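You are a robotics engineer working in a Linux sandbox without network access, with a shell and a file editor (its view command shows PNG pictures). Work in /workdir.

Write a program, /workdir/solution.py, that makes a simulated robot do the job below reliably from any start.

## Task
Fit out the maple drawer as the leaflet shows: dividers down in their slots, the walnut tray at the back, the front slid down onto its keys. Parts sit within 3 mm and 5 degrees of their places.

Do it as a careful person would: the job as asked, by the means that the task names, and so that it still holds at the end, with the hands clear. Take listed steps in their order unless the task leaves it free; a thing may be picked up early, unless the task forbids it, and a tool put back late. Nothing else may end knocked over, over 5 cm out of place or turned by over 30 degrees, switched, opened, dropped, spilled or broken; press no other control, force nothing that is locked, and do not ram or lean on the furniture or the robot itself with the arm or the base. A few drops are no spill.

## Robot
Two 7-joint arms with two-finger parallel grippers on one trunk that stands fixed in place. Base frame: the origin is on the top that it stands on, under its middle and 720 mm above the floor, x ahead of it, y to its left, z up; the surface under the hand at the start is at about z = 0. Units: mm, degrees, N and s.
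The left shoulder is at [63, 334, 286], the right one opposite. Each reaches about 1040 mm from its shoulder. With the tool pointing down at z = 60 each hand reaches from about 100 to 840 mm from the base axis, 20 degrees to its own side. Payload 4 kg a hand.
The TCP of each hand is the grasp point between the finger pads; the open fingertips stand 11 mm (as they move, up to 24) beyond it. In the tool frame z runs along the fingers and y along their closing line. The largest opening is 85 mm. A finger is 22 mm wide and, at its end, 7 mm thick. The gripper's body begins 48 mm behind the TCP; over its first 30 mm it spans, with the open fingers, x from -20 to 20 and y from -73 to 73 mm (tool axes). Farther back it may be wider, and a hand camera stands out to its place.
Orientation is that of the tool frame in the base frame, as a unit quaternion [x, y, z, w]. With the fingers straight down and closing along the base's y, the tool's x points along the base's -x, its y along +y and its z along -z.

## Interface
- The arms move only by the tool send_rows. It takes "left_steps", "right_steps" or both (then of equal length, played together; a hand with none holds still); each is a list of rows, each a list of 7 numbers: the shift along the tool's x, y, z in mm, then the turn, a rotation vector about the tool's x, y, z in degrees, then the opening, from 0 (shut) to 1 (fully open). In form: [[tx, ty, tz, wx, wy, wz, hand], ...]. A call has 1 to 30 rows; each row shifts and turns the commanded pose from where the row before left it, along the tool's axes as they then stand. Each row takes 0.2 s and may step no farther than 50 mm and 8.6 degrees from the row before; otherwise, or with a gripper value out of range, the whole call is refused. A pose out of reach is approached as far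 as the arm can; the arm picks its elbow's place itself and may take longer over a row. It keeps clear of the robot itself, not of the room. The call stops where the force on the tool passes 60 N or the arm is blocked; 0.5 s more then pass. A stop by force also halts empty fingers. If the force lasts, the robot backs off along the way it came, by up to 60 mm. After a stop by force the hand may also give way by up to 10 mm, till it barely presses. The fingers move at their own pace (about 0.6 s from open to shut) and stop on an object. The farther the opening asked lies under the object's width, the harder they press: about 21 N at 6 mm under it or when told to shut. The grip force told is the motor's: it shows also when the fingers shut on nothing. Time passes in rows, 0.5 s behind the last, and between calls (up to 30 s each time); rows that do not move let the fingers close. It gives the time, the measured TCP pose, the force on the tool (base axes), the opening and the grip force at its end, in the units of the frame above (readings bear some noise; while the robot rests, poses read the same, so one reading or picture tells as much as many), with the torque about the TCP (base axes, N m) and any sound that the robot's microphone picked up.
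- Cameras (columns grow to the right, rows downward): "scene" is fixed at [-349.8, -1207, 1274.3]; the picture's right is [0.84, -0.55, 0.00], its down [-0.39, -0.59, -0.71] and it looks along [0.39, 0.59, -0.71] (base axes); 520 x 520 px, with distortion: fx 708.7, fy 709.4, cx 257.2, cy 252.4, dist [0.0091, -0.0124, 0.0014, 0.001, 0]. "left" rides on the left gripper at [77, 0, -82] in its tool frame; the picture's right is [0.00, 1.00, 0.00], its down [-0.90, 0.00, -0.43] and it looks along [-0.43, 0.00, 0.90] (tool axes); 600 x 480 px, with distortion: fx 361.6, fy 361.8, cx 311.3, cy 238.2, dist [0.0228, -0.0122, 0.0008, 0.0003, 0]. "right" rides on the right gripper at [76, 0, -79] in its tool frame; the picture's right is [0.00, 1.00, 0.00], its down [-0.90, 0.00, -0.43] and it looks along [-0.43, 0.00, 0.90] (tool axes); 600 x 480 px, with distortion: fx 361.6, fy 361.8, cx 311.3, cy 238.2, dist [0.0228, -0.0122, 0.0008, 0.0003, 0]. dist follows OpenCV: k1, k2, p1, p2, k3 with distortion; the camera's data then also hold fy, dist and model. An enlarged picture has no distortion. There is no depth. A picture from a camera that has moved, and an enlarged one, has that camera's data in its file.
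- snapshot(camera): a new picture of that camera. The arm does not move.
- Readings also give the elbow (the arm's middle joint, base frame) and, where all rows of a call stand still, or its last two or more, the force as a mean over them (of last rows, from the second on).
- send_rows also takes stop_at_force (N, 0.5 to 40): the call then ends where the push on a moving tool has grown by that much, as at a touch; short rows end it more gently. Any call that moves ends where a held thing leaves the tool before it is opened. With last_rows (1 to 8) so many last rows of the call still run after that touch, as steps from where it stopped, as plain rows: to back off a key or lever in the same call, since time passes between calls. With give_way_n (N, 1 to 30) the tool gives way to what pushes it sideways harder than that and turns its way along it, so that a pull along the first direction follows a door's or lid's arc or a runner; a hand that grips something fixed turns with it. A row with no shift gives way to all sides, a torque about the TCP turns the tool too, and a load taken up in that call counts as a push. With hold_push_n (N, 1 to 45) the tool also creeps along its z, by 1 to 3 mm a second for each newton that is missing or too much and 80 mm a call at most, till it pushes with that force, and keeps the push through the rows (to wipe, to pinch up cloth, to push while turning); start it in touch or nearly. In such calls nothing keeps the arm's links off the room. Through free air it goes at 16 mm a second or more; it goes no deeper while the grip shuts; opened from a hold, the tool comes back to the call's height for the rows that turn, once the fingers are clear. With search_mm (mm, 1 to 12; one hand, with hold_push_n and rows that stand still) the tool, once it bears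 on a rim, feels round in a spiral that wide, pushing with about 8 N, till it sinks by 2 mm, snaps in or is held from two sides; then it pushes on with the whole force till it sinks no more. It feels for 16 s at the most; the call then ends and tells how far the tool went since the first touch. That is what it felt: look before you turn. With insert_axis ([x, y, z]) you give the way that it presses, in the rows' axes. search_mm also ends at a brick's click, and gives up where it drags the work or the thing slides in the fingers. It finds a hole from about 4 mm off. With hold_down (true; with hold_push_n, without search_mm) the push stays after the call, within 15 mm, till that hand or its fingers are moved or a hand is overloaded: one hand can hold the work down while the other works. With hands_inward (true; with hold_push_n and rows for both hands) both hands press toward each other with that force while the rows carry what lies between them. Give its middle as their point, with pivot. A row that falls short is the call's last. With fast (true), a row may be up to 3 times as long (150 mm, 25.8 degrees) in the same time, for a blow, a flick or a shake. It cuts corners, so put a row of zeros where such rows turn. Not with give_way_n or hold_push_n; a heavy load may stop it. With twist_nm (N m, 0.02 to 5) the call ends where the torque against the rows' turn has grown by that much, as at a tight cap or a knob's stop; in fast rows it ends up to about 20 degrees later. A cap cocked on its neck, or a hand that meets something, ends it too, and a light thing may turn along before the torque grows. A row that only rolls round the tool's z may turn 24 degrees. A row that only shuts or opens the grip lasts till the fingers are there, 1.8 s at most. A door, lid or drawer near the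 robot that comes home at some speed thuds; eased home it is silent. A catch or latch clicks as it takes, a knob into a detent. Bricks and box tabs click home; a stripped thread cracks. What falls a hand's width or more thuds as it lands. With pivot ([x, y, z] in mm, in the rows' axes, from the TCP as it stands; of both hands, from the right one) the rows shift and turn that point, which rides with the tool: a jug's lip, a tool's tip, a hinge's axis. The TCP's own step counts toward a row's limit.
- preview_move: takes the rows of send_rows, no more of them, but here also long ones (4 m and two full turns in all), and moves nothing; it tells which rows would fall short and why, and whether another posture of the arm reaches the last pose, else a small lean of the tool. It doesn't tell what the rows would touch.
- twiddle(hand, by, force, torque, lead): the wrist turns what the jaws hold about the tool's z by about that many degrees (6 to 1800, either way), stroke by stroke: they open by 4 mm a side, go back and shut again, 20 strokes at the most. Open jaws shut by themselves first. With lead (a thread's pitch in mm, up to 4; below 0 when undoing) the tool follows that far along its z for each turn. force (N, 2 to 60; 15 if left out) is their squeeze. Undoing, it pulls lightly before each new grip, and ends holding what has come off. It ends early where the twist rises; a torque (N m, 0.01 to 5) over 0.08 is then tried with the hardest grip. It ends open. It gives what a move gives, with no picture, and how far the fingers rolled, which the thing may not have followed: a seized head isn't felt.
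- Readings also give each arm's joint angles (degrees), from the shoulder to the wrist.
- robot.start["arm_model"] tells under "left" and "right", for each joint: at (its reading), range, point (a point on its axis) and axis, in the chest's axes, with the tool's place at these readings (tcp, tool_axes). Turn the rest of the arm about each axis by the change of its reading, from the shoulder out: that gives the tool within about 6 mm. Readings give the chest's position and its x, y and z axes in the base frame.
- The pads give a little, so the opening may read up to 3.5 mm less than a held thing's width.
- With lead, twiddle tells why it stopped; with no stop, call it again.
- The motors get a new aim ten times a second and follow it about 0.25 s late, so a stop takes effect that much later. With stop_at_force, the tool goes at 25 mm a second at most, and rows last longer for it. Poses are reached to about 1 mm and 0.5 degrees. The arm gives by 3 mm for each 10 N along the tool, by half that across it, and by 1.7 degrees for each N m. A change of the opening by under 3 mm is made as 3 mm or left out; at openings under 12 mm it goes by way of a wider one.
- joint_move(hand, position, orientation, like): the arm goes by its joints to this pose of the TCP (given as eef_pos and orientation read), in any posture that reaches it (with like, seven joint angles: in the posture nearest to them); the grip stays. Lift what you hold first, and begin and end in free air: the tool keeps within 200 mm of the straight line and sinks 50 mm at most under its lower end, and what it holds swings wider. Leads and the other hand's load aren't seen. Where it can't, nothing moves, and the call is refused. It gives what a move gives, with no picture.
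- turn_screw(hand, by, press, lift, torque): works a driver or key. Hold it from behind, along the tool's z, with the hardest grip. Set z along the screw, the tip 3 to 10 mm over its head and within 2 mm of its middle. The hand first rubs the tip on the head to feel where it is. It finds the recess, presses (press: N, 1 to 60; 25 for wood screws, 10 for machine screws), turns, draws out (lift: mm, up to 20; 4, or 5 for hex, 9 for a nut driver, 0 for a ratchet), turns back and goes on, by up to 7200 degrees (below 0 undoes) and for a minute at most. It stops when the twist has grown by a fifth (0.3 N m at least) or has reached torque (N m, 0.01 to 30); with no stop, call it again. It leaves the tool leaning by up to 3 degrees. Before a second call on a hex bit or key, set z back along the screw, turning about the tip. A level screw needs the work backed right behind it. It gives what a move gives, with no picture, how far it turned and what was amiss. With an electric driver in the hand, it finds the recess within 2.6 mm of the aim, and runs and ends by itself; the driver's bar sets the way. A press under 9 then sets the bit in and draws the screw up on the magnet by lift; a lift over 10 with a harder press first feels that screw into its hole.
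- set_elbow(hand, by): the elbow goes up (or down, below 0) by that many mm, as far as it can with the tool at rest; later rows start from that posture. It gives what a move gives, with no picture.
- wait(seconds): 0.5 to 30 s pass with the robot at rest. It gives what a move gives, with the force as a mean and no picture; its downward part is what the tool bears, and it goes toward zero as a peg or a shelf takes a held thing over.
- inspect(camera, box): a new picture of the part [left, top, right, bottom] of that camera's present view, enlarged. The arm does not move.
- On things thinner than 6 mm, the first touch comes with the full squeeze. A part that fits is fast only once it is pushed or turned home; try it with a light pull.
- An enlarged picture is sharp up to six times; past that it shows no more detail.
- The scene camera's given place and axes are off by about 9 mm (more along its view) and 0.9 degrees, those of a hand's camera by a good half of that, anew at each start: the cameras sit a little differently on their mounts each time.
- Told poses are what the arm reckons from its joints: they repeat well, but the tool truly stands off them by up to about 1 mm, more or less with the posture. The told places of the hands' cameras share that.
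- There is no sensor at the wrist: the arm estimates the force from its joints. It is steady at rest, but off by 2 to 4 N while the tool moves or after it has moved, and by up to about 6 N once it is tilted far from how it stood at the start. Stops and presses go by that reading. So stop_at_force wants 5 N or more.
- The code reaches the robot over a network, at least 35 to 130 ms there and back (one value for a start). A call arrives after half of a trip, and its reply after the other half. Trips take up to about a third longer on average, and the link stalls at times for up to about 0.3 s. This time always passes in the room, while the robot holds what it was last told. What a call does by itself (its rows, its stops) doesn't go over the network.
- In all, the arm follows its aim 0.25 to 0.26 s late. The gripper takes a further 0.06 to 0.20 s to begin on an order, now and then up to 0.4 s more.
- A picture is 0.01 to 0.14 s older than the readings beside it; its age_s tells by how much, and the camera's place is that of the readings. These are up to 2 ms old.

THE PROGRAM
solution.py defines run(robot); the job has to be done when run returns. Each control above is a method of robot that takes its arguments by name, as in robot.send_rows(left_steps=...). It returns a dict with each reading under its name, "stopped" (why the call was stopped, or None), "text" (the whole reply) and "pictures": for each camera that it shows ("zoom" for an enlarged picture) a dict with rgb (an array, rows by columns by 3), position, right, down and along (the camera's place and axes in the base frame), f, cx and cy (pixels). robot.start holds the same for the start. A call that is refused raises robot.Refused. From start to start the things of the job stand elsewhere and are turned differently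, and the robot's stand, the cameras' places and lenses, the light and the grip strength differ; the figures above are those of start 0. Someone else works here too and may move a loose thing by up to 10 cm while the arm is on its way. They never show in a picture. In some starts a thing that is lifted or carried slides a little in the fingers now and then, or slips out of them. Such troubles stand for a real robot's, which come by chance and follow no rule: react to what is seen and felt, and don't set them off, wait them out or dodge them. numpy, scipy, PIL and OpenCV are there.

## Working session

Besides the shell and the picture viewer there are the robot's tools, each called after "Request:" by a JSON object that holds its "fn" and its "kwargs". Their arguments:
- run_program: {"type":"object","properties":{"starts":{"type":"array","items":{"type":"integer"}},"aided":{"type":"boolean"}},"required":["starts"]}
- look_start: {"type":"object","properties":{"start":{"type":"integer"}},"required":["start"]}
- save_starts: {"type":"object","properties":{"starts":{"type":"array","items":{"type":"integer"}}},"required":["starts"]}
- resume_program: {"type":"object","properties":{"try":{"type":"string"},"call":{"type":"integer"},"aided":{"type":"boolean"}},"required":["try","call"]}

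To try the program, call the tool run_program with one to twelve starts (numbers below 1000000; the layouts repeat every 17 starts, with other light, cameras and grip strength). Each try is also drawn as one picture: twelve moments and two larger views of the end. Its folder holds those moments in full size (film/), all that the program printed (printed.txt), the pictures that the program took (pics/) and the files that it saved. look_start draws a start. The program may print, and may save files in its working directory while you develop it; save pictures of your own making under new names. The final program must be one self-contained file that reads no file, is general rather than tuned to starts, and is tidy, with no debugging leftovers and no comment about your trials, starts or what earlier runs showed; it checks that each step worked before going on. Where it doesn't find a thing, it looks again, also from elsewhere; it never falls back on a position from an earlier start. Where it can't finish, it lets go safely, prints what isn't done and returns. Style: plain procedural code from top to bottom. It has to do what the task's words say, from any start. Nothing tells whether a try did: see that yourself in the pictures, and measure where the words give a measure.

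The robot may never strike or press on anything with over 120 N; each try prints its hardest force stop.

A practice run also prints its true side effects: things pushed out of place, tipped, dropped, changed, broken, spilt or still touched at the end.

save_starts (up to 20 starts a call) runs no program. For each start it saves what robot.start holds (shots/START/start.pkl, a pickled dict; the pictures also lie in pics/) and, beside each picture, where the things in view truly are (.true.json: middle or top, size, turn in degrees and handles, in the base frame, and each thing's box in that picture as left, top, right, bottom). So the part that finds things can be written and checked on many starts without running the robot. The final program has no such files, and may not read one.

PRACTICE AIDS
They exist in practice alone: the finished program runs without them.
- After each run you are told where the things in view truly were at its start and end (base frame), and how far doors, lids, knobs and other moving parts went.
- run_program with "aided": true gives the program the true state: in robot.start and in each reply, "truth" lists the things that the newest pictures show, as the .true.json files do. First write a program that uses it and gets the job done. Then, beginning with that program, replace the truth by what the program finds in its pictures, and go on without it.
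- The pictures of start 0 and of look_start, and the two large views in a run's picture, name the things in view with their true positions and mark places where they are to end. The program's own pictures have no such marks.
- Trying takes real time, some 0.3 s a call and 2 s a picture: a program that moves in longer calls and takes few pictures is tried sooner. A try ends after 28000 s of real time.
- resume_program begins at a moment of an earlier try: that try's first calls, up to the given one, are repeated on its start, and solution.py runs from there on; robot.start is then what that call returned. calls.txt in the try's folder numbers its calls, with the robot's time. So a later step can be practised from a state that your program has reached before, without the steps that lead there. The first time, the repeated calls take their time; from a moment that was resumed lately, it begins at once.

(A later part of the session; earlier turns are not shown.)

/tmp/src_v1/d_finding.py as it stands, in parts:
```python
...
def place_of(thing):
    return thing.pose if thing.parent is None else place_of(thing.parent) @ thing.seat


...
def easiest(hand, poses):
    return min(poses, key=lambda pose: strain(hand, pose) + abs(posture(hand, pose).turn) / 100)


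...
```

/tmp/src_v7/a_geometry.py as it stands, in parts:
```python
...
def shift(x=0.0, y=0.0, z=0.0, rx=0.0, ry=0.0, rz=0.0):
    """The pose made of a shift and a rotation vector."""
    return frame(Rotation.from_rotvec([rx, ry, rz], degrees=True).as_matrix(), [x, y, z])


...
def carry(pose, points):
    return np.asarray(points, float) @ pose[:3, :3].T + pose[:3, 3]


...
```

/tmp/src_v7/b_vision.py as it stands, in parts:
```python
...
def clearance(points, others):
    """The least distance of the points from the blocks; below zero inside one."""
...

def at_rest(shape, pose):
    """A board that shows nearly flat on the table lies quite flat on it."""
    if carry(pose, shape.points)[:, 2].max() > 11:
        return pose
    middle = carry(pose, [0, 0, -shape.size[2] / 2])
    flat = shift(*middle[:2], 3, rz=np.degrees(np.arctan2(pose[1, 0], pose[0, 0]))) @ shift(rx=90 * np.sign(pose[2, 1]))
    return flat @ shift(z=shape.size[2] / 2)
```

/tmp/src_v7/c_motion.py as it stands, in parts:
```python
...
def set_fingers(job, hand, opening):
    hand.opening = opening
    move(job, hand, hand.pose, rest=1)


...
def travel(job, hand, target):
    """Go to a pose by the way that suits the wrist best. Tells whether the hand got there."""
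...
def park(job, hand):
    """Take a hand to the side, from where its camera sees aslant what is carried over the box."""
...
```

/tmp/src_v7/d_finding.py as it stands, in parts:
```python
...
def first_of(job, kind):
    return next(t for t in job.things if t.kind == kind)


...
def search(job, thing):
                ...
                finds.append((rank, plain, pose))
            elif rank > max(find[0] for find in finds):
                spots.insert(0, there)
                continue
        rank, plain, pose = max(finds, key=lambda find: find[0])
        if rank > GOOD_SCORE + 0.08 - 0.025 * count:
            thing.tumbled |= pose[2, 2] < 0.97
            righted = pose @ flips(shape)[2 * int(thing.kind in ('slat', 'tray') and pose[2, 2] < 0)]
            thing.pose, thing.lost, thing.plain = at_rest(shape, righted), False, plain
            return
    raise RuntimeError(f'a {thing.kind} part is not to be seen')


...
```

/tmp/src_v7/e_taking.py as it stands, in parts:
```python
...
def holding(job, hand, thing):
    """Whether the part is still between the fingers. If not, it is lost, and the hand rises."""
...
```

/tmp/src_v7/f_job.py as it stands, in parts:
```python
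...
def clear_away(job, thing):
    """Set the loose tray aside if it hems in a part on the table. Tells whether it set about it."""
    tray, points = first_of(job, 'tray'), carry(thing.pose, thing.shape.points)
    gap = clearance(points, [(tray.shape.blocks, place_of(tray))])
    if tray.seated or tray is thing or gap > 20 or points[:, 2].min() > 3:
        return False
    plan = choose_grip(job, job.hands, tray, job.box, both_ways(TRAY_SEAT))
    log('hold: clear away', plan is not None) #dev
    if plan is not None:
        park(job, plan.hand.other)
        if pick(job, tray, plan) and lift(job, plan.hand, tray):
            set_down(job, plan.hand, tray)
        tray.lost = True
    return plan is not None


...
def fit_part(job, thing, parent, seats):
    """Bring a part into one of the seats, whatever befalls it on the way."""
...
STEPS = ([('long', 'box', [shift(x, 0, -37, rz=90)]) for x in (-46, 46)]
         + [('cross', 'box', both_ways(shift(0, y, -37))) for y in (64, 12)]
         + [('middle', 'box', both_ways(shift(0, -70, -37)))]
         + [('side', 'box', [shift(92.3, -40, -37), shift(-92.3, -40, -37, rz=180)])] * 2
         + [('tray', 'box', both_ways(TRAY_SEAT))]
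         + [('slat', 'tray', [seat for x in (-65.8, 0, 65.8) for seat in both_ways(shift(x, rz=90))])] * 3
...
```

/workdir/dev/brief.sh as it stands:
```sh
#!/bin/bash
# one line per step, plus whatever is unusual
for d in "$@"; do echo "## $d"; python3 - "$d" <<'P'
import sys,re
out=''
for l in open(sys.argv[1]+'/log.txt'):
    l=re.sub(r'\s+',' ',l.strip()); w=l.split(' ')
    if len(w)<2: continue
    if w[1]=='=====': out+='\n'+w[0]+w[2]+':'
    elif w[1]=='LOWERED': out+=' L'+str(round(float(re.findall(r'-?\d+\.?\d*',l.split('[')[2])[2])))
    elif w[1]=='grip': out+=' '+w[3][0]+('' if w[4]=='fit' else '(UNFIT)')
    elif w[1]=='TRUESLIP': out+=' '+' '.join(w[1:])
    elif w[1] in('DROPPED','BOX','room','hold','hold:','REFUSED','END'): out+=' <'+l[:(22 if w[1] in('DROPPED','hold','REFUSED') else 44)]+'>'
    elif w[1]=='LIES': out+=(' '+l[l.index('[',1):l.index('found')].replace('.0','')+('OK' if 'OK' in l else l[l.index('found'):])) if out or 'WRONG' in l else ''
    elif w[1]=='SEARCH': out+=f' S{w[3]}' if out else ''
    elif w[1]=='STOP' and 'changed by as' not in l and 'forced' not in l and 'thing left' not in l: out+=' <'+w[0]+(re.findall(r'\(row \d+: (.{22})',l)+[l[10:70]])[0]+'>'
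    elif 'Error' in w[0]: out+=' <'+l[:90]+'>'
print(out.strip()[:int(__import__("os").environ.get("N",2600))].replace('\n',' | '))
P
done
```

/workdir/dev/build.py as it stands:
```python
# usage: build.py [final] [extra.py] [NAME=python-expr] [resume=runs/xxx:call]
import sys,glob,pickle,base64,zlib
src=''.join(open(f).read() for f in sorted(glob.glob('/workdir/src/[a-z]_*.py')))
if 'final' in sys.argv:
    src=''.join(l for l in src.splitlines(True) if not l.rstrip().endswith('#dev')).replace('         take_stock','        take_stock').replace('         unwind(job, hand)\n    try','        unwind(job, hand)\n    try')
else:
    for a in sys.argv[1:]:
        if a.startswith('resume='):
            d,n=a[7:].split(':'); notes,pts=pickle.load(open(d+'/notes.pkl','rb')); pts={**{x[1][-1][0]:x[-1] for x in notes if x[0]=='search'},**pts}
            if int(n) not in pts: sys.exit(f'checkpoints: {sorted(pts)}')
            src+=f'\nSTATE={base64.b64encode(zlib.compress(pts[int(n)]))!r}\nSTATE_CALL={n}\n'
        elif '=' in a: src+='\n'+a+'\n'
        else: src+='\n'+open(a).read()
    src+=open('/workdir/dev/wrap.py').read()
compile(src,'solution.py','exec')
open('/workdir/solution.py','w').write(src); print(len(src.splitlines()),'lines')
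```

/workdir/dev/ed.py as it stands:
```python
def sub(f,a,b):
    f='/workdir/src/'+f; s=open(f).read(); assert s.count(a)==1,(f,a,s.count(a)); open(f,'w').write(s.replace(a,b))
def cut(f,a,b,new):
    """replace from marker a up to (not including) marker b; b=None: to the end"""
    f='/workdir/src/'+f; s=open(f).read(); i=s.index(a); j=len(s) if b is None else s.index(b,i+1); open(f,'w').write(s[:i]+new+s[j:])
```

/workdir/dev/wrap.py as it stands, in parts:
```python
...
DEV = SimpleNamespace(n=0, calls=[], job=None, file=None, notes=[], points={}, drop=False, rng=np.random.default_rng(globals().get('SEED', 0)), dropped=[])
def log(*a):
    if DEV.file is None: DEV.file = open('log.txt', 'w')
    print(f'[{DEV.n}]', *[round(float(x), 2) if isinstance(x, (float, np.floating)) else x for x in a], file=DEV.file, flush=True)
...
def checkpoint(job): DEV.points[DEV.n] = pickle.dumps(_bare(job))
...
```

```bash
cd /workdir; python3 - <<'E'
exec(open('dev/ed.py').read())
cut('b_vision.py','def at_rest(',None,'''def at_rest(shape, pose, others):
    """A board that shows nearly flat on the table, or on the floor of another thing, lies quite flat on it."""
    x, y, _ = carry(pose, [0, 0, -shape.size[2] / 2])
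    floor = next((z for z in range(10) if clearance([(x, y, z + 0.5)], others) > 0), 0)
    if carry(pose, shape.points)[:, 2].max() > floor + 11:
        return pose
    turn = np.degrees(np.arctan2(pose[1, 0], pose[0, 0]))
    return shift(x, y, floor + 3, rz=turn) @ shift(rx=90 * np.sign(pose[2, 1])) @ shift(z=shape.size[2] / 2)
''')
sub('d_finding.py','at_rest(shape, righted)','at_rest(shape, righted, others)')
sub('f_job.py','''    gap = clearance(points, [(tray.shape.blocks, place_of(tray))])
    if tray.seated or tray is thing or gap > 20 or points[:, 2].min() > 3:
        return False
''','''    gap, foot = clearance(points, [(tray.shape.blocks, place_of(tray))]), points[points[:, 2].argmin()]
    inside = (np.abs(carry(inv(place_of(tray)), foot)) < tray.shape.size / 2)[:2].all()
    if tray.seated or tray is thing or gap > 20 or foot[2] > 3 or inside:
        return False
''')
E
cat > dev/intray.py <<'E'
# dev test: drop dividers into the loose tray again and again, recover until well held
class _Done(Exception): pass
def insert(job, hand, thing, parent, seats):
    raise _Done
def assemble(job):
    tray = first_of(job, 'tray')
    kind = ['middle', 'side'][int(DEV.rng.integers(2))]
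    thing = first_of(job, kind); seats = [s for k, _, ss in STEPS if k == kind for s in ss]
    for k in range(TRIALS + 1):
        log('=====', kind); checkpoint(job)
        try: fit_part(job, thing, job.box, seats)
        except _Done: pass
        if k == TRIALS: break
        hand = thing.parent
        park(job, hand.other)
        a, b, turn = DEV.rng.uniform(-1, 1, 3) * [85, 28, 25]
        goals = [place_of(tray) @ shift(a, b, 90, rz=turn + h) @ inv(thing.pose) for h in (0, 180)]
        travel(job, hand, easiest(hand, goals))
        log('hold: FORCED', round(a), round(b), round(turn))
        set_fingers(job, hand, 40); set_fingers(job, hand, 0)
        holding(job, hand, thing)
    raise SystemExit
E
python3 dev/build.py dev/intray.py TRIALS=3 SEED=1 CAP=700
```

```text
1768 lines
```

Request:
{"fn": "run_program", "kwargs": {"starts": [310,0,2,5,7,9], "aided": true}}

```text
start 310: the program ran to its end; ended at 328 s after 129 calls; force stops 0; side effects: drawer side0 is still touched; picture: runs/033_start310/film.png
truly, at the start (base frame, mm): maple drawer box middle [384.0, -44.0, 43.0], turned 2.0 degrees; long divider middle [355.0, 150.0, 26.0], turned 0.0 degrees; long divider middle [355.0, 240.0, 26.0], turned 0.0 degrees; cross divider middle [355.0, 195.0, 26.0], turned 0.0 degrees; cross divider middle [355.0, 285.0, 26.0], turned 0.0 degrees; side divider middle [240.0, -415.0, 26.0], turned -90.0 degrees; side divider middle [326.0, -415.0, 26.0], turned -90.0 degrees; middle divider middle [283.0, -415.0, 26.0], turned -90.0 degrees; walnut top tray middle [329.0, -248.0, 17.0], turned 0.0 degrees; walnut slat middle [369.0, -415.0, 20.0], turned -90.0 degrees; walnut slat middle [412.0, -415.0, 20.0], turned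 -90.0 degrees; walnut slat middle [455.0, -415.0, 20.0], turned -90.0 degrees; sage drawer front middle [362.0, 460.0, 53.0], turned 11.0 degrees; drawer leaflet middle [665.0, -7.0, 133.0], turned -88.0 degrees
truly, at the end (base frame, mm): maple drawer box middle [384.0, -44.0, 43.0], turned 2.0 degrees; long divider middle [355.0, 150.0, 26.0], turned 0.0 degrees; long divider middle [355.0, 240.0, 26.0], turned 0.0 degrees; cross divider middle [355.0, 195.0, 26.0], turned 0.0 degrees; cross divider middle [355.0, 285.0, 26.0], turned 0.0 degrees; side divider middle [380.0, -248.0, 50.0], turned 0.0 degrees; side divider middle [326.0, -415.0, 26.0], turned -90.0 degrees; middle divider middle [283.0, -415.0, 26.0], turned -90.0 degrees; walnut top tray middle [329.0, -248.0, 17.0], turned 0.0 degrees; walnut slat middle [369.0, -415.0, 20.0], turned -90.0 degrees; walnut slat middle [412.0, -415.0, 20.0], turned -90.0 degrees; walnut slat middle [455.0, -415.0, 20.0], turned -90.0 degrees; sage drawer front middle [362.0, 460.0, 53.0], turned 11.0 degrees; drawer leaflet middle [665.0, -7.0, 133.0], turned -88.0 degrees

start 0: the program ran to its end; ended at 938 s after 281 calls; force stops 0; side effects: drawer side0 is still touched; picture: runs/033_start0/film.png
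truly, at the start (base frame, mm): maple drawer box middle [384.0, -163.0, 43.0], turned 172.0 degrees; long divider middle [355.0, 50.0, 26.0], turned 0.0 degrees; long divider middle [355.0, 140.0, 26.0], turned 0.0 degrees; cross divider middle [355.0, 95.0, 26.0], turned 0.0 degrees; cross divider middle [355.0, 185.0, 26.0], turned 0.0 degrees; side divider middle [240.0, -515.0, 26.0], turned -90.0 degrees; side divider middle [326.0, -515.0, 26.0], turned -90.0 degrees; middle divider middle [283.0, -515.0, 26.0], turned -90.0 degrees; walnut top tray middle [303.0, -389.0, 17.0], turned 4.0 degrees; walnut slat middle [369.0, -515.0, 20.0], turned -90.0 degrees; walnut slat middle [412.0, -515.0, 20.0], turned -90.0 degrees; walnut slat middle [455.0, -515.0, 20.0], turned -90.0 degrees; sage drawer front middle [355.0, 264.0, 59.0], turned -180.0 degrees; drawer leaflet middle [674.0, -150.0, 133.0], turned -90.0 degrees
truly, at the end (base frame, mm): maple drawer box middle [384.0, -163.0, 43.0], turned 172.0 degrees; long divider middle [355.0, 50.0, 26.0], turned 0.0 degrees; long divider middle [355.0, 140.0, 26.0], turned 0.0 degrees; cross divider middle [355.0, 95.0, 26.0], turned 0.0 degrees; cross divider middle [355.0, 185.0, 26.0], turned 0.0 degrees; side divider middle [301.0, -340.0, 46.0], turned 3.0 degrees; side divider middle [326.0, -515.0, 26.0], turned -90.0 degrees; middle divider middle [283.0, -515.0, 26.0], turned -90.0 degrees; walnut top tray middle [592.0, -573.0, 17.0], turned -120.0 degrees; walnut slat middle [369.0, -515.0, 20.0], turned -90.0 degrees; walnut slat middle [412.0, -515.0, 20.0], turned -90.0 degrees; walnut slat middle [455.0, -515.0, 20.0], turned -90.0 degrees; sage drawer front middle [355.0, 264.0, 59.0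], turned -180.0 degrees; drawer leaflet middle [674.0, -150.0, 133.0], turned -90.0 degrees

start 2: the program ran to its end; ended at 368 s after 139 calls; force stops 0; side effects: drawer middle is still touched; picture: runs/033_start2/film.png
truly, at the start (base frame, mm): maple drawer box middle [348.0, -35.0, 43.0], turned -95.0 degrees; long divider middle [355.0, 150.0, 26.0], turned 0.0 degrees; long divider middle [355.0, 240.0, 26.0], turned 0.0 degrees; cross divider middle [355.0, 195.0, 26.0], turned 0.0 degrees; cross divider middle [355.0, 285.0, 26.0], turned 0.0 degrees; side divider middle [240.0, -415.0, 26.0], turned -90.0 degrees; side divider middle [326.0, -415.0, 26.0], turned -90.0 degrees; middle divider middle [283.0, -415.0, 26.0], turned -90.0 degrees; walnut top tray middle [320.0, -279.0, 17.0], turned 0.0 degrees; walnut slat middle [369.0, -415.0, 20.0], turned -90.0 degrees; walnut slat middle [412.0, -415.0, 20.0], turned -90.0 degrees; walnut slat middle [455.0, -415.0, 20.0], turned -90.0 degrees; sage drawer front middle [421.0, 451.0, 53.0], turned 1.0 degrees; drawer leaflet middle [641.0, -26.0, 133.0], turned -99.0 degrees
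truly, at the end (base frame, mm): maple drawer box middle [348.0, -35.0, 43.0], turned -95.0 degrees; long divider middle [355.0, 150.0, 26.0], turned 0.0 degrees; long divider middle [355.0, 240.0, 26.0], turned 0.0 degrees; cross divider middle [355.0, 195.0, 26.0], turned 0.0 degrees; cross divider middle [355.0, 285.0, 26.0], turned 0.0 degrees; side divider middle [240.0, -415.0, 26.0], turned -90.0 degrees; side divider middle [326.0, -415.0, 26.0], turned -90.0 degrees; middle divider middle [265.0, -265.0, 50.0], turned -170.0 degrees; walnut top tray middle [320.0, -279.0, 17.0], turned 0.0 degrees; walnut slat middle [369.0, -415.0, 20.0], turned -90.0 degrees; walnut slat middle [412.0, -415.0, 20.0], turned -90.0 degrees; walnut slat middle [455.0, -415.0, 20.0], turned -90.0 degrees; sage drawer front middle [421.0, 451.0, 53.0], turned 1.0 degrees; drawer leaflet middle [641.0, -26.0, 133.0], turned -99.0 degrees

start 5: the program ran to its end; ended at 305 s after 119 calls; force stops 0; side effects: drawer side0 is still touched; picture: runs/033_start5/film.png
truly, at the start (base frame, mm): maple drawer box middle [270.0, -52.0, 43.0], turned 180.0 degrees; long divider middle [355.0, 150.0, 26.0], turned 0.0 degrees; long divider middle [355.0, 240.0, 26.0], turned 0.0 degrees; cross divider middle [355.0, 195.0, 26.0], turned 0.0 degrees; cross divider middle [355.0, 285.0, 26.0], turned 0.0 degrees; side divider middle [240.0, -415.0, 26.0], turned -90.0 degrees; side divider middle [326.0, -415.0, 26.0], turned -90.0 degrees; middle divider middle [283.0, -415.0, 26.0], turned -90.0 degrees; walnut top tray middle [353.0, -285.0, 17.0], turned -2.0 degrees; walnut slat middle [369.0, -415.0, 20.0], turned -90.0 degrees; walnut slat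 middle [412.0, -415.0, 20.0], turned -90.0 degrees; walnut slat middle [455.0, -415.0, 20.0], turned -90.0 degrees; sage drawer front middle [355.0, 363.0, 59.0], turned 180.0 degrees; drawer leaflet middle [636.0, -103.0, 133.0], turned -94.0 degrees
truly, at the end (base frame, mm): maple drawer box middle [270.0, -52.0, 43.0], turned 180.0 degrees; long divider middle [355.0, 150.0, 26.0], turned 0.0 degrees; long divider middle [355.0, 240.0, 26.0], turned 0.0 degrees; cross divider middle [355.0, 195.0, 26.0], turned 0.0 degrees; cross divider middle [355.0, 285.0, 26.0], turned 0.0 degrees; side divider middle [335.0, -288.0, 51.0], turned -24.0 degrees; side divider middle [326.0, -415.0, 26.0], turned -90.0 degrees; middle divider middle [283.0, -415.0, 26.0], turned -90.0 degrees; walnut top tray middle [353.0, -285.0, 17.0], turned -2.0 degrees; walnut slat middle [369.0, -415.0, 20.0], turned -90.0 degrees; walnut slat middle [412.0, -415.0, 20.0], turned -90.0 degrees; walnut slat middle [455.0, -415.0, 20.0], turned -90.0 degrees; sage drawer front middle [355.0, 363.0, 59.0], turned 180.0 degrees; drawer leaflet middle [636.0, -103.0, 133.0], turned -94.0 degrees

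start 7: the program ran to its end; ended at 444 s after 157 calls; force stops 0; side effects: drawer side0 is still touched; picture: runs/033_start7/film.png
truly, at the start (base frame, mm): maple drawer box middle [371.0, -31.0, 43.0], turned -165.0 degrees; long divider middle [355.0, 150.0, 26.0], turned 0.0 degrees; long divider middle [355.0, 240.0, 26.0], turned 0.0 degrees; cross divider middle [355.0, 195.0, 26.0], turned 0.0 degrees; cross divider middle [355.0, 285.0, 26.0], turned 0.0 degrees; side divider middle [240.0, -415.0, 26.0], turned -90.0 degrees; side divider middle [326.0, -415.0, 26.0], turned -90.0 degrees; middle divider middle [283.0, -415.0, 26.0], turned -90.0 degrees; walnut top tray middle [276.0, -288.0, 17.0], turned -4.0 degrees; walnut slat middle [369.0, -415.0, 20.0], turned -90.0 degrees; walnut slat middle [412.0, -415.0, 20.0], turned -90.0 degrees; walnut slat middle [455.0, -415.0, 20.0], turned -90.0 degrees; sage drawer front middle [355.0, 364.0, 59.0], turned -180.0 degrees; drawer leaflet middle [674.0, -50.0, 133.0], turned -90.0 degrees
truly, at the end (base frame, mm): maple drawer box middle [371.0, -31.0, 43.0], turned -165.0 degrees; long divider middle [355.0, 150.0, 26.0], turned 0.0 degrees; long divider middle [355.0, 240.0, 26.0], turned 0.0 degrees; cross divider middle [355.0, 195.0, 26.0], turned 0.0 degrees; cross divider middle [355.0, 285.0, 26.0], turned 0.0 degrees; side divider middle [262.0, -296.0, 50.0], turned 168.0 degrees; side divider middle [326.0, -415.0, 26.0], turned -90.0 degrees; middle divider middle [283.0, -415.0, 26.0], turned -90.0 degrees; walnut top tray middle [276.0, -289.0, 17.0], turned -4.0 degrees; walnut slat middle [369.0, -415.0, 20.0], turned -90.0 degrees; walnut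 slat middle [412.0, -415.0, 20.0], turned -90.0 degrees; walnut slat middle [455.0, -415.0, 20.0], turned -90.0 degrees; sage drawer front middle [355.0, 364.0, 59.0], turned -180.0 degrees

start 9: the program ran to its end; ended at 380 s after 135 calls; force stops 0; side effects: drawer middle is still touched; picture: runs/033_start9/film.png
truly, at the start (base frame, mm): maple drawer box middle [328.0, 47.0, 43.0], turned 0.0 degrees; long divider middle [355.0, 200.0, 26.0], turned 0.0 degrees; long divider middle [355.0, 290.0, 26.0], turned 0.0 degrees; cross divider middle [355.0, 245.0, 26.0], turned 0.0 degrees; cross divider middle [355.0, 335.0, 26.0], turned 0.0 degrees; side divider middle [240.0, -365.0, 26.0], turned -90.0 degrees; side divider middle [326.0, -365.0, 26.0], turned -90.0 degrees; middle divider middle [283.0, -365.0, 26.0], turned -90.0 degrees; walnut top tray middle [300.0, -193.0, 17.0], turned -7.0 degrees; walnut slat middle [369.0, -365.0, 20.0], turned -90.0 degrees; walnut slat middle [412.0, -365.0, 20.0], turned -90.0 degrees; walnut slat middle [455.0, -365.0, 20.0], turned -90.0 degrees; sage drawer front middle [355.0, 413.0, 59.0], turned 180.0 degrees; drawer leaflet middle [657.0, 121.0, 133.0], turned -89.0 degrees
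truly, at the end (base frame, mm): maple drawer box middle [328.0, 47.0, 43.0], turned 0.0 degrees; long divider middle [355.0, 200.0, 26.0], turned 0.0 degrees; long divider middle [355.0, 290.0, 26.0], turned 0.0 degrees; cross divider middle [355.0, 245.0, 26.0], turned 0.0 degrees; cross divider middle [355.0, 335.0, 26.0], turned 0.0 degrees; side divider middle [240.0, -365.0, 26.0], turned -90.0 degrees; side divider middle [326.0, -365.0, 26.0], turned -90.0 degrees; middle divider middle [350.0, -218.0, 50.0], turned -168.0 degrees; walnut top tray middle [300.0, -193.0, 17.0], turned -7.0 degrees; walnut slat middle [369.0, -365.0, 20.0], turned -90.0 degrees; walnut slat middle [412.0, -365.0, 20.0], turned -90.0 degrees; walnut slat middle [455.0, -365.0, 20.0], turned -90.0 degrees; sage drawer front middle [355.0, 413.0, 59.0], turned 180.0 degrees
```

```bash
cd /workdir; cp dev/final_v7.py solution.py; N=2500 dev/brief.sh runs/033_*
```

```text
## runs/033_start0
[56]side: r <[65] hold: FORCED -17 -16 -6> <[67] DROPPED side [ 28> | [69]side: S0.7 [289, -411, 8] 3 tilt 90 OK r(UNFIT) <[77] hold: nudge [-30.31 17.5 0. ] -23 -0.97> S0.76 [267, -399, 8] 3 tilt 90 OK r(UNFIT) <[91] hold: nudge [ 7.5 12.99 0. ] -23 -0.97> S0.76 [275, -384, 8] 3 tilt 90 OK r(UNFIT) <[105] hold: nudge [70. 0. 0.] -23 -0.97> S0.77 [342, -385, 8] 4 tilt 90 OK r(UNFIT) <[125] hold out -13.09 > TRUESLIP [-0.1 -0.4 0.9] tilt 42 l <[139]the arm would meet the> <[139] hold: FORCED -80 -9 19> <[141] DROPPED side [ 2> | [143]side: S0.74 [276, -373, 8] -179 tilt 90 OK r(UNFIT) <[154] hold: nudge [ 67.61 -18.12 0. ] -23 -0> S0.76 [345, -391, 8] -179 tilt 90 OK r(UNFIT) <[174] hold out -12.22 > TRUESLIP [-0.8 -1.4 -1.7] tilt 42 l <[188]joint 4 at its end (1 > <[188] hold: FORCED 79 5 5> <[190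] DROPPED side [ 3> <[192]joint 4 at its end (1 > | [192]side: S0.59 [340, -325, 19] 4 tilt 22 OK r S0.44 [340, -329, 20] 4 tilt 0 OK S0.47 [340, -329, 20] 4 tilt 0 OK S0.53 [340, -329, 20] 4 tilt 0 OK S0.52 [340, -329, 20] 4 tilt 0 OK r <[243] hold: clear away True> <[249] hold: set down [ 550. -550. 50.14 -90.> S0.58 [592, -573, 17] -120 tilt 0 OK r r <[261] hold: nudge [-67.61 -18.12 0. ] -20 -0> S0.7 [301, -340, 20] 3 tilt 0 OK r <[281] END 1183 s real>
## runs/033_start2
[58]middle: r <[68] hold: FORCED 68 14 14> <[70] DROPPED middle [ > | [72]middle: S0.72 [247, -295, 25] 12 tilt 0 OK l <[86] REFUSED joint_mov> <[96] hold: FORCED 77 23 -21> <[98] DROPPED middle [ > | [100]middle: S0.58 [233, -293, 29] 155 tilt 5 OK l <[120] hold: FORCED 55 -15 12> <[122] DROPPED middle [> | [124]middle: S0.67 [265, -265, 25] -169 tilt 0 OK r <[139] END 397 s real>
## runs/033_start310
[58]side: l <[65] hold: FORCED -31 -21 -21> <[67] DROPPED side [ 35> | [69]side: S0.64 [357, -228, 25] -20 tilt 1 OK r <[89] hold: FORCED -56 6 -11> <[91] DROPPED side [ 39> | [93]side: S0.63 [385, -254, 25] -12 tilt 0 OK r <[108] hold: FORCED -46 -11 23> <[110] DROPPED side [ 3> | [112]side: S0.65 [380, -248, 25] 0 tilt 0 OK r <[129] END 368 s real>
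## runs/033_start5
[55]side: l <[62] hold: FORCED -40 24 10> <[64] DROPPED side [ 38> | [66]side: S0.74 [389, -311, 25] 9 tilt 0 OK r <[82] hold: FORCED 18 -18 14> <[84] DROPPED side [ 33> | [86]side: S0.71 [341, -265, 25] 12 tilt 0 OK r <[101] hold: FORCED 12 7 -21> <[103] DROPPED side [ 3> | [105]side: S0.67 [335, -288, 25] -24 tilt 0 OK r <[119] END 350 s real>
## runs/033_start7
[65]side: l <[72] hold: FORCED -48 13 -6> <[74] DROPPED side [ 22> | [76]side: S0.58 [226, -273, 25] -11 tilt 0 OK r <[92] hold: FORCED 40 -19 13> <[94] DROPPED side [ 32> | [96]side: S0.71 [311, -311, 8] -1 tilt 90 OK r(UNFIT) <[104] hold: nudge [ 0. 15. 0.] -23 -0.97> S0.74 [310, -294, 8] -1 tilt 90 OK r(UNFIT) <[124] hold out -13.09 > TRUESLIP [ 2.1 -0.3 -3.8] tilt 42 l <[138] hold: FORCED -13 -9 -7> <[140] DROPPED side [ 2> | [142]side: S0.56 [263, -293, 25] 168 tilt 0 OK r <[157] END 538 s real>
## runs/033_start9
[67]middle: l <[74] hold: FORCED -51 17 21> <[76] DROPPED middle [ > | [78]middle: S0.64 [252, -172, 25] 13 tilt 0 OK r <[98] hold: FORCED -35 3 -16> <[100] DROPPED middle [> | [102]middle: S0.69 [266, -186, 25] -24 tilt 0 OK r <[117] hold: FORCED 54 -21 20> <[119] DROPPED middle [> | [121]middle: S0.71 [350, -219, 25] -168 tilt 0 OK r <[135] END 423 s real>
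```

```bash
cd /workdir; python3 - <<'E'
s=open('dev/intray.py').read()
s=s.replace("a, b, turn = DEV.rng.uniform(-1, 1, 3) * [85, 28, 25]","a, b, turn = DEV.rng.uniform(-1, 1, 3) * [85, 18, 30 if k % 2 == 0 else 90]; roll = DEV.rng.uniform(20, 45) * DEV.rng.choice([-1, 1])")
s=s.replace("shift(a, b, 90, rz=turn + h) @ inv(thing.pose) for h in (0, 180)]","shift(a, b, 85, rz=turn + h) @ shift(rx=roll) @ shift(z=20) @ inv(thing.pose) for h in (0, 180)]")
s=s.replace("round(turn))","round(turn), round(roll))")
open('dev/intray.py','w').write(s)
E
python3 dev/build.py dev/intray.py TRIALS=3 SEED=2 CAP=700
```

```text
1768 lines
```

Request:
{"fn": "run_program", "kwargs": {"starts": [4,1,3,6,8,11], "aided": true}}

```text
start 4: the program ran to its end; ended at 449 s after 166 calls; force stops 0; side effects: drawer side0 is still touched; picture: runs/034_start4/film.png
truly, at the start (base frame, mm): maple drawer box middle [384.0, -44.0, 43.0], turned 2.0 degrees; long divider middle [355.0, 150.0, 26.0], turned 0.0 degrees; long divider middle [355.0, 240.0, 26.0], turned 0.0 degrees; cross divider middle [355.0, 195.0, 26.0], turned 0.0 degrees; cross divider middle [355.0, 285.0, 26.0], turned 0.0 degrees; side divider middle [240.0, -415.0, 26.0], turned -90.0 degrees; side divider middle [326.0, -415.0, 26.0], turned -90.0 degrees; middle divider middle [283.0, -415.0, 26.0], turned -90.0 degrees; walnut top tray middle [329.0, -248.0, 17.0], turned 0.0 degrees; walnut slat middle [369.0, -415.0, 20.0], turned -90.0 degrees; walnut slat middle [412.0, -415.0, 20.0], turned -90.0 degrees; walnut slat middle [455.0, -415.0, 20.0], turned -90.0 degrees; sage drawer front middle [362.0, 460.0, 53.0], turned 11.0 degrees; drawer leaflet middle [665.0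, -7.0, 133.0], turned -88.0 degrees
truly, at the end (base frame, mm): maple drawer box middle [384.0, -44.0, 43.0], turned 2.0 degrees; long divider middle [355.0, 150.0, 26.0], turned 0.0 degrees; long divider middle [355.0, 240.0, 26.0], turned 0.0 degrees; cross divider middle [355.0, 195.0, 26.0], turned 0.0 degrees; cross divider middle [355.0, 285.0, 26.0], turned 0.0 degrees; side divider middle [377.0, -4.0, 222.0], turned 160.0 degrees; side divider middle [326.0, -415.0, 26.0], turned -90.0 degrees; middle divider middle [283.0, -420.0, 26.0], turned -90.0 degrees; walnut top tray middle [330.0, -246.0, 17.0], turned 0.0 degrees; walnut slat middle [369.0, -415.0, 20.0], turned -90.0 degrees; walnut slat middle [412.0, -415.0, 20.0], turned -90.0 degrees; walnut slat middle [455.0, -415.0, 20.0], turned -90.0 degrees; sage drawer front middle [362.0, 460.0, 53.0], turned 11.0 degrees; drawer leaflet middle [665.0, -7.0, 133.0], turned -88.0 degrees

start 1: the program ran to its end; ended at 965 s after 285 calls; force stops 0; side effects: drawer middle is still touched; picture: runs/034_start1/film.png
truly, at the start (base frame, mm): maple drawer box middle [375.0, -153.0, 43.0], turned -87.0 degrees; long divider middle [305.0, 50.0, 26.0], turned 0.0 degrees; long divider middle [305.0, 140.0, 26.0], turned 0.0 degrees; cross divider middle [305.0, 95.0, 26.0], turned 0.0 degrees; cross divider middle [305.0, 185.0, 26.0], turned 0.0 degrees; side divider middle [190.0, -515.0, 26.0], turned -90.0 degrees; side divider middle [276.0, -515.0, 26.0], turned -90.0 degrees; middle divider middle [233.0, -515.0, 26.0], turned -90.0 degrees; walnut top tray middle [328.0, -388.0, 17.0], turned 1.0 degrees; walnut slat middle [319.0, -515.0, 20.0],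 turned -90.0 degrees; walnut slat middle [362.0, -515.0, 20.0], turned -90.0 degrees; walnut slat middle [405.0, -515.0, 20.0], turned -90.0 degrees; sage drawer front middle [305.0, 263.0, 59.0], turned 180.0 degrees; drawer leaflet middle [624.0, -150.0, 133.0], turned -90.0 degrees
truly, at the end (base frame, mm): maple drawer box middle [375.0, -153.0, 43.0], turned -87.0 degrees; long divider middle [305.0, 50.0, 26.0], turned 0.0 degrees; long divider middle [305.0, 140.0, 26.0], turned 0.0 degrees; cross divider middle [305.0, 95.0, 26.0], turned 0.0 degrees; cross divider middle [305.0, 185.0, 26.0], turned 0.0 degrees; side divider middle [190.0, -515.0, 26.0], turned -90.0 degrees; side divider middle [276.0, -515.0, 26.0], turned -90.0 degrees; middle divider middle [370.0, 0.0, 220.0], turned 161.0 degrees; walnut top tray middle [329.0, -391.0, 17.0], turned 2.0 degrees; walnut slat middle [319.0, -515.0, 20.0], turned -90.0 degrees; walnut slat middle [362.0, -515.0, 20.0], turned -90.0 degrees; walnut slat middle [405.0, -515.0, 20.0], turned -90.0 degrees; sage drawer front middle [305.0, 263.0, 59.0], turned 180.0 degrees; drawer leaflet middle [624.0, -150.0, 133.0], turned -90.0 degrees

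start 3: the program ran to its end; ended at 588 s after 202 calls; force stops 0; side effects: drawer side0 is still touched; picture: runs/034_start3/film.png
truly, at the start (base frame, mm): maple drawer box middle [396.0, -41.0, 43.0], turned -94.0 degrees; long divider middle [355.0, 150.0, 26.0], turned 0.0 degrees; long divider middle [355.0, 240.0, 26.0], turned 0.0 degrees; cross divider middle [355.0, 195.0, 26.0], turned 0.0 degrees; cross divider middle [355.0, 285.0, 26.0], turned 0.0 degrees; side divider middle [240.0, -415.0, 26.0], turned -90.0 degrees; side divider middle [326.0, -415.0, 26.0], turned -90.0 degrees; middle divider middle [283.0, -415.0, 26.0], turned -90.0 degrees; walnut top tray middle [374.0, -291.0, 17.0], turned -2.0 degrees; walnut slat middle [369.0, -415.0, 20.0], turned -90.0 degrees; walnut slat middle [412.0, -415.0, 20.0], turned -90.0 degrees; walnut slat middle [455.0, -415.0, 20.0], turned -90.0 degrees; sage drawer front middle [389.0, 447.0, 53.0], turned -165.0 degrees; drawer leaflet middle [661.0, -96.0, 133.0], turned -87.0 degrees
truly, at the end (base frame, mm): maple drawer box middle [396.0, -41.0, 43.0], turned -94.0 degrees; long divider middle [355.0, 150.0, 26.0], turned 0.0 degrees; long divider middle [355.0, 240.0, 26.0], turned 0.0 degrees; cross divider middle [355.0, 195.0, 26.0], turned 0.0 degrees; cross divider middle [355.0, 285.0, 26.0], turned 0.0 degrees; side divider middle [436.0, -285.0, 50.0], turned -15.0 degrees; side divider middle [326.0, -415.0, 26.0], turned -90.0 degrees; middle divider middle [283.0, -415.0, 26.0], turned -90.0 degrees; walnut top tray middle [375.0, -290.0, 17.0], turned -2.0 degrees; walnut slat middle [369.0, -415.0, 20.0], turned -90.0 degrees; walnut slat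 middle [412.0, -415.0, 20.0], turned -90.0 degrees; walnut slat middle [455.0, -415.0, 20.0], turned -90.0 degrees; sage drawer front middle [389.0, 447.0, 53.0], turned -165.0 degrees; drawer leaflet middle [661.0, -96.0, 133.0], turned -87.0 degrees

start 6: the program ran to its end; ended at 710 s after 229 calls; force stops 0; side effects: drawer side0 is still touched; picture: runs/034_start6/film.png
truly, at the start (base frame, mm): maple drawer box middle [375.0, -82.0, 43.0], turned -175.0 degrees; long divider middle [355.0, 100.0, 26.0], turned 0.0 degrees; long divider middle [355.0, 190.0, 26.0], turned 0.0 degrees; cross divider middle [355.0, 145.0, 26.0], turned 0.0 degrees; cross divider middle [355.0, 235.0, 26.0], turned 0.0 degrees; side divider middle [240.0, -465.0, 26.0], turned -90.0 degrees; side divider middle [326.0, -465.0, 26.0], turned -90.0 degrees; middle divider middle [283.0, -465.0, 26.0], turned -90.0 degrees; walnut top tray middle [331.0, -324.0, 17.0], turned 8.0 degrees; walnut slat middle [369.0, -465.0, 20.0], turned -90.0 degrees; walnut slat middle [412.0, -465.0, 20.0], turned -90.0 degrees; walnut slat middle [455.0, -465.0, 20.0], turned -90.0 degrees; sage drawer front middle [349.0, 375.0, 53.0], turned 6.0 degrees; drawer leaflet middle [662.0, -143.0, 133.0], turned -88.0 degrees
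truly, at the end (base frame, mm): maple drawer box middle [375.0, -82.0, 43.0], turned -175.0 degrees; long divider middle [355.0, 100.0, 26.0], turned 0.0 degrees; long divider middle [355.0, 190.0, 26.0], turned 0.0 degrees; cross divider middle [355.0, 145.0, 26.0], turned 0.0 degrees; cross divider middle [355.0, 235.0, 26.0], turned 0.0 degrees; side divider middle [340.0, -363.0, 49.0], turned -172.0 degrees; side divider middle [326.0, -465.0, 26.0], turned -90.0 degrees; middle divider middle [283.0, -465.0, 26.0], turned -90.0 degrees; walnut top tray middle [332.0, -326.0, 17.0], turned 8.0 degrees; walnut slat middle [369.0, -465.0, 20.0], turned -90.0 degrees; walnut slat middle [412.0, -465.0, 20.0], turned -90.0 degrees; walnut slat middle [455.0, -465.0, 20.0], turned -90.0 degrees; sage drawer front middle [349.0, 375.0, 53.0], turned 6.0 degrees; drawer leaflet middle [662.0, -143.0, 133.0], turned -88.0 degrees

start 8: the program ran to its end; ended at 466 s after 158 calls; force stops 0; side effects: drawer middle is still touched; picture: runs/034_start8/film.png
truly, at the start (base frame, mm): maple drawer box middle [366.0, -30.0, 43.0], turned -86.0 degrees; long divider middle [355.0, 150.0, 26.0], turned 0.0 degrees; long divider middle [355.0, 240.0, 26.0], turned 0.0 degrees; cross divider middle [355.0, 195.0, 26.0], turned 0.0 degrees; cross divider middle [355.0, 285.0, 26.0], turned 0.0 degrees; side divider middle [240.0, -415.0, 26.0], turned -90.0 degrees; side divider middle [326.0, -415.0, 26.0], turned -90.0 degrees; middle divider middle [283.0, -415.0, 26.0], turned -90.0 degrees; walnut top tray middle [409.0, -285.0, 17.0], turned -3.0 degrees; walnut slat middle [369.0, -415.0, 20.0], turned -90.0 degrees; walnut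 slat middle [412.0, -415.0, 20.0], turned -90.0 degrees; walnut slat middle [455.0, -415.0, 20.0], turned -90.0 degrees; sage drawer front middle [355.0, 363.0, 59.0], turned 180.0 degrees; drawer leaflet middle [657.0, 41.0, 133.0], turned -84.0 degrees
truly, at the end (base frame, mm): maple drawer box middle [366.0, -30.0, 43.0], turned -86.0 degrees; long divider middle [355.0, 150.0, 26.0], turned 0.0 degrees; long divider middle [355.0, 240.0, 26.0], turned 0.0 degrees; cross divider middle [355.0, 195.0, 26.0], turned 0.0 degrees; cross divider middle [355.0, 285.0, 26.0], turned 0.0 degrees; side divider middle [240.0, -415.0, 26.0], turned -90.0 degrees; side divider middle [326.0, -415.0, 26.0], turned -90.0 degrees; middle divider middle [370.0, 0.0, 223.0], turned 161.0 degrees; walnut top tray middle [409.0, -285.0, 17.0], turned -3.0 degrees; walnut slat middle [369.0, -415.0, 20.0], turned -90.0 degrees; walnut slat middle [412.0, -415.0, 20.0], turned -90.0 degrees; walnut slat middle [455.0, -415.0, 20.0], turned -90.0 degrees; sage drawer front middle [355.0, 363.0, 59.0], turned 180.0 degrees; drawer leaflet middle [657.0, 41.0, 133.0], turned -84.0 degrees

start 11: the program ran to its end; ended at 527 s after 186 calls; force stops 0; side effects: drawer middle is still touched; picture: runs/034_start11/film.png
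truly, at the start (base frame, mm): maple drawer box middle [323.0, -108.0, 43.0], turned -177.0 degrees; long divider middle [355.0, 50.0, 26.0], turned 0.0 degrees; long divider middle [355.0, 140.0, 26.0], turned 0.0 degrees; cross divider middle [355.0, 95.0, 26.0], turned 0.0 degrees; cross divider middle [355.0, 185.0, 26.0], turned 0.0 degrees; side divider middle [240.0, -515.0, 26.0], turned -90.0 degrees; side divider middle [326.0, -515.0, 26.0], turned -90.0 degrees; middle divider middle [283.0, -515.0, 26.0], turned -90.0 degrees; walnut top tray middle [274.0, -332.0, 17.0], turned -4.0 degrees; walnut slat middle [369.0, -515.0, 20.0], turned -90.0 degrees; walnut slat middle [412.0, -515.0, 20.0], turned -90.0 degrees; walnut slat middle [455.0, -515.0, 20.0], turned -90.0 degrees; sage drawer front middle [285.0, 337.0, 53.0], turned 176.0 degrees; drawer leaflet middle [638.0, -99.0, 133.0], turned -94.0 degrees
truly, at the end (base frame, mm): maple drawer box middle [323.0, -108.0, 43.0], turned -177.0 degrees; long divider middle [355.0, 50.0, 26.0], turned 0.0 degrees; long divider middle [355.0, 140.0, 26.0], turned 0.0 degrees; cross divider middle [355.0, 95.0, 26.0], turned 0.0 degrees; cross divider middle [355.0, 185.0, 26.0], turned 0.0 degrees; side divider middle [240.0, -515.0, 26.0], turned -90.0 degrees; side divider middle [326.0, -515.0, 26.0], turned -90.0 degrees; middle divider middle [369.0, 0.0, 218.0], turned -21.0 degrees; walnut top tray middle [274.0, -332.0, 17.0], turned -4.0 degrees; walnut slat middle [369.0, -515.0, 20.0], turned -90.0 degrees; walnut slat middle [412.0, -515.0, 20.0], turned -90.0 degrees; walnut slat middle [455.0, -515.0, 20.0], turned -90.0 degrees; sage drawer front middle [285.0, 337.0, 53.0],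 turned 176.0 degrees; drawer leaflet middle [638.0, -99.0, 133.0], turned -94.0 degrees
```

```bash
cd /workdir; cp dev/final_v7.py solution.py; N=2500 dev/brief.sh runs/034_*
```

```text
## runs/034_start1
[57]middle: r <[67] hold: FORCED 70 -12 -18 40> <[69] DROPPED middle [ > | [71]middle: S0.64 [247, -409, 22] -175 tilt 89 OK r(UNFIT) <[79] hold: nudge [67.61 18.12 0. ] -23 -0.97> S0.64 [247, -410, 22] -175 tilt 90 OK r(UNFIT) <[93] hold: nudge [111.08 29.76 0. ] -22 -0.9> S0.66 [247, -410, 22] -175 tilt 90 OK S0.57 [247, -410, 22] -175 tilt 90 OK r(UNFIT) <[116] hold: nudge [17.5 30.31 0. ] -23 -0.97> S0.64 [247, -409, 22] -175 tilt 84 OK r(UNFIT) <[130] hold: nudge [115. 0. 0.] -22 -0.97> S0.59 [248, -410, 22] -175 tilt 90 OK S0.59 [248, -410, 22] -175 tilt 90 OK r(UNFIT) <[153] hold: nudge [30.31 17.5 0. ] -23 -0.97> S0.66 [249, -407, 8] -174 tilt 90 OK r(UNFIT) <[167] hold: nudge [67.61 18.12 0. ] -23 -0.9> S0.73 [321, -385, 8] -174 tilt 90 OK r(UNFIT) <[187] hold out -12.74 > TRUESLIP [ 0.5 -0.5 0.6] tilt 40 l <[201] hold: FORCED 46 5 20 -38> <[203] DROPPED middle [> | [205]middle: S0.77 [287, -407, 8] 0 tilt 90 OK r(UNFIT) <[214] hold: nudge [67.61 18.12 0. ] -23 -0.9> S0.75 [375, -384, 8] 0 tilt 90 OK r(UNFIT) <[234] hold out -13.1 [> TRUESLIP [-0.7 0.6 -0. ] tilt 42 l <[252] hold: FORCED 46 -4 -17 -43> <[254] DROPPED middle [> | [256]middle: S0.75 [291, -385, 8] -3 tilt 90 OK r(UNFIT) <[272] hold out -13.09 > TRUESLIP [-1.2 -0.2 0.9] tilt 42 l <[285] END 1247 s real>
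## runs/034_start11
[56]middle: r <[65] hold: FORCED -83 -6 9 24> <[67] DROPPED middle [ > | [69]middle: S0.68 [361, -347, 23] -167 tilt 85 OK r(UNFIT) <[83] hold out -12.32 [> TRUESLIP [0.7 0.8 0.8] tilt 41 l <[100] hold: FORCED 21 -14 81 -22> <[102] DROPPED middle [> | [104]middle: S0.65 [244, -317, 24] 59 tilt 81 OK r(UNFIT) <[120] hold out -10.31 > TRUESLIP [0. 1.1 1.5] tilt 41 l <[138] hold: FORCED 34 17 -25 36> <[140] DROPPED middle [> | [142]middle: S0.73 [231, -343, 8] 165 tilt 90 OK l(UNFIT) <[153] hold: nudge [ 0. 15. 0.] -22 -0.97> S0.75 [231, -334, 8] 165 tilt 90 OK r(UNFIT) <[173] hold out -10.31 > TRUESLIP [-0.5 1.2 1.2] tilt 46 l <[186] END 662 s real>
## runs/034_start3
[74]side: l <[81] hold: FORCED 32 -14 6 23> <[83] DROPPED side [ 41> | [85]side: S0.75 [414, -311, 8] 175 tilt 90 OK r(UNFIT) <[99] hold: nudge [-30.31 17.5 0. ] -24 -1.0> S0.78 [381, -292, 8] 175 tilt 90 OK r(UNFIT) <[122] hold out -12.82 > TRUESLIP [-3.5 0.7 -0.3] tilt 40 l <[144] hold: FORCED 34 15 -34 29> <[146] DROPPED side [ 4> | [148]side: S0.71 [404, -309, 26] 132 tilt 76 OK r(UNFIT) <[166] hold out -12.28 > TRUESLIP [-0.5 -0.1 0.8] tilt 47 l <[181] hold: FORCED 73 14 -13 -35> <[183] DROPPED side [ 4> | [185]side: S0.67 [436, -285, 25] -15 tilt 0 OK r <[202] END 704 s real>
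## runs/034_start4
[56]side: l <[63] hold: FORCED -48 3 -24 -33> <[65] DROPPED side [ 27> | [67]side: S0.66 [265, -254, 25] -21 tilt 0 OK r <[88] hold: FORCED -20 17 -69 21> <[90] DROPPED side [ 31> | [92]side: S0.63 [292, -328, 24] -115 tilt 99 OK r(UNFIT) <[108] hold out -12.82 > TRUESLIP [ 4.1 -0.7 -1.6] tilt 41 l <[125] hold: FORCED 75 -12 -27 -39> <[127] DROPPED side [ 4> | [129]side: S0.71 [419, -259, 24] -19 tilt 95 OK r(UNFIT) <[148] hold out -12.77 > <[152] REFUSED joint_mo> TRUESLIP [-9.8 0.2 -0.5] tilt 44 l <[166] END 530 s real>
## runs/034_start6
[74]side: r <[82] hold: FORCED 66 -6 11 -37> <[84] DROPPED side [ 39> | [86]side: S0.74 [408, -331, 8] 4 tilt 90 OK r(UNFIT) <[94] hold: nudge [-30.31 17.5 0. ] -24 -1.0> S0.76 [376, -312, 8] 4 tilt 90 OK r(UNFIT) <[114] hold out -13.1 [> TRUESLIP [ 0.3 -1.2 2.4] tilt 42 l <[130] hold: FORCED -63 -1 -8 31> <[132] DROPPED side [ 2> | [134]side: S0.73 [274, -354, 8] -172 tilt 90 OK l(UNFIT) <[145] hold: nudge [17.5 30.31 0. ] -23 -0.97> S0.75 [296, -315, 8] -171 tilt 90 OK r(UNFIT) <[159] hold: nudge [12.99 -7.5 0. ] -23 -0.97> S0.76 [311, -325, 8] -172 tilt 90 OK r(UNFIT) <[179] hold out -12.75 > TRUESLIP [1.5 0.8 2.2] tilt 40 l <[194] hold: FORCED 7 -11 -17 23> <[196] DROPPED side [ 3> | [198]side: S0.52 [338, -351, 22] -171 tilt 40 OK r S0.53 [339, -358, 25] -172 tilt 18 OK r <[229] END 928 s real>
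## runs/034_start8
[65]middle: r <[73] hold: FORCED 40 0 -11 33> <[75] DROPPED middle [ > | [77]middle: S0.62 [470, -283, 25] -13 tilt 0 OK r <[92] hold: FORCED -43 3 77 22> <[94] DROPPED middle [ > | [96]middle: S0.6 [363, -280, 29] 61 tilt 5 OK r <[112] hold: FORCED -42 -14 -8 -36> <[114] DROPPED middle [> | [116]middle: S0.73 [383, -267, 8] 172 tilt 90 OK r(UNFIT) <[126] hold: nudge [-30.31 -17.5 0. ] -23 -1.> S0.72 [354, -285, 8] 171 tilt 90 OK r(UNFIT) <[146] hold out -13.0 [> TRUESLIP [-1.8 -0.4 7. ] tilt 42 l <[158] END 591 s real>
```

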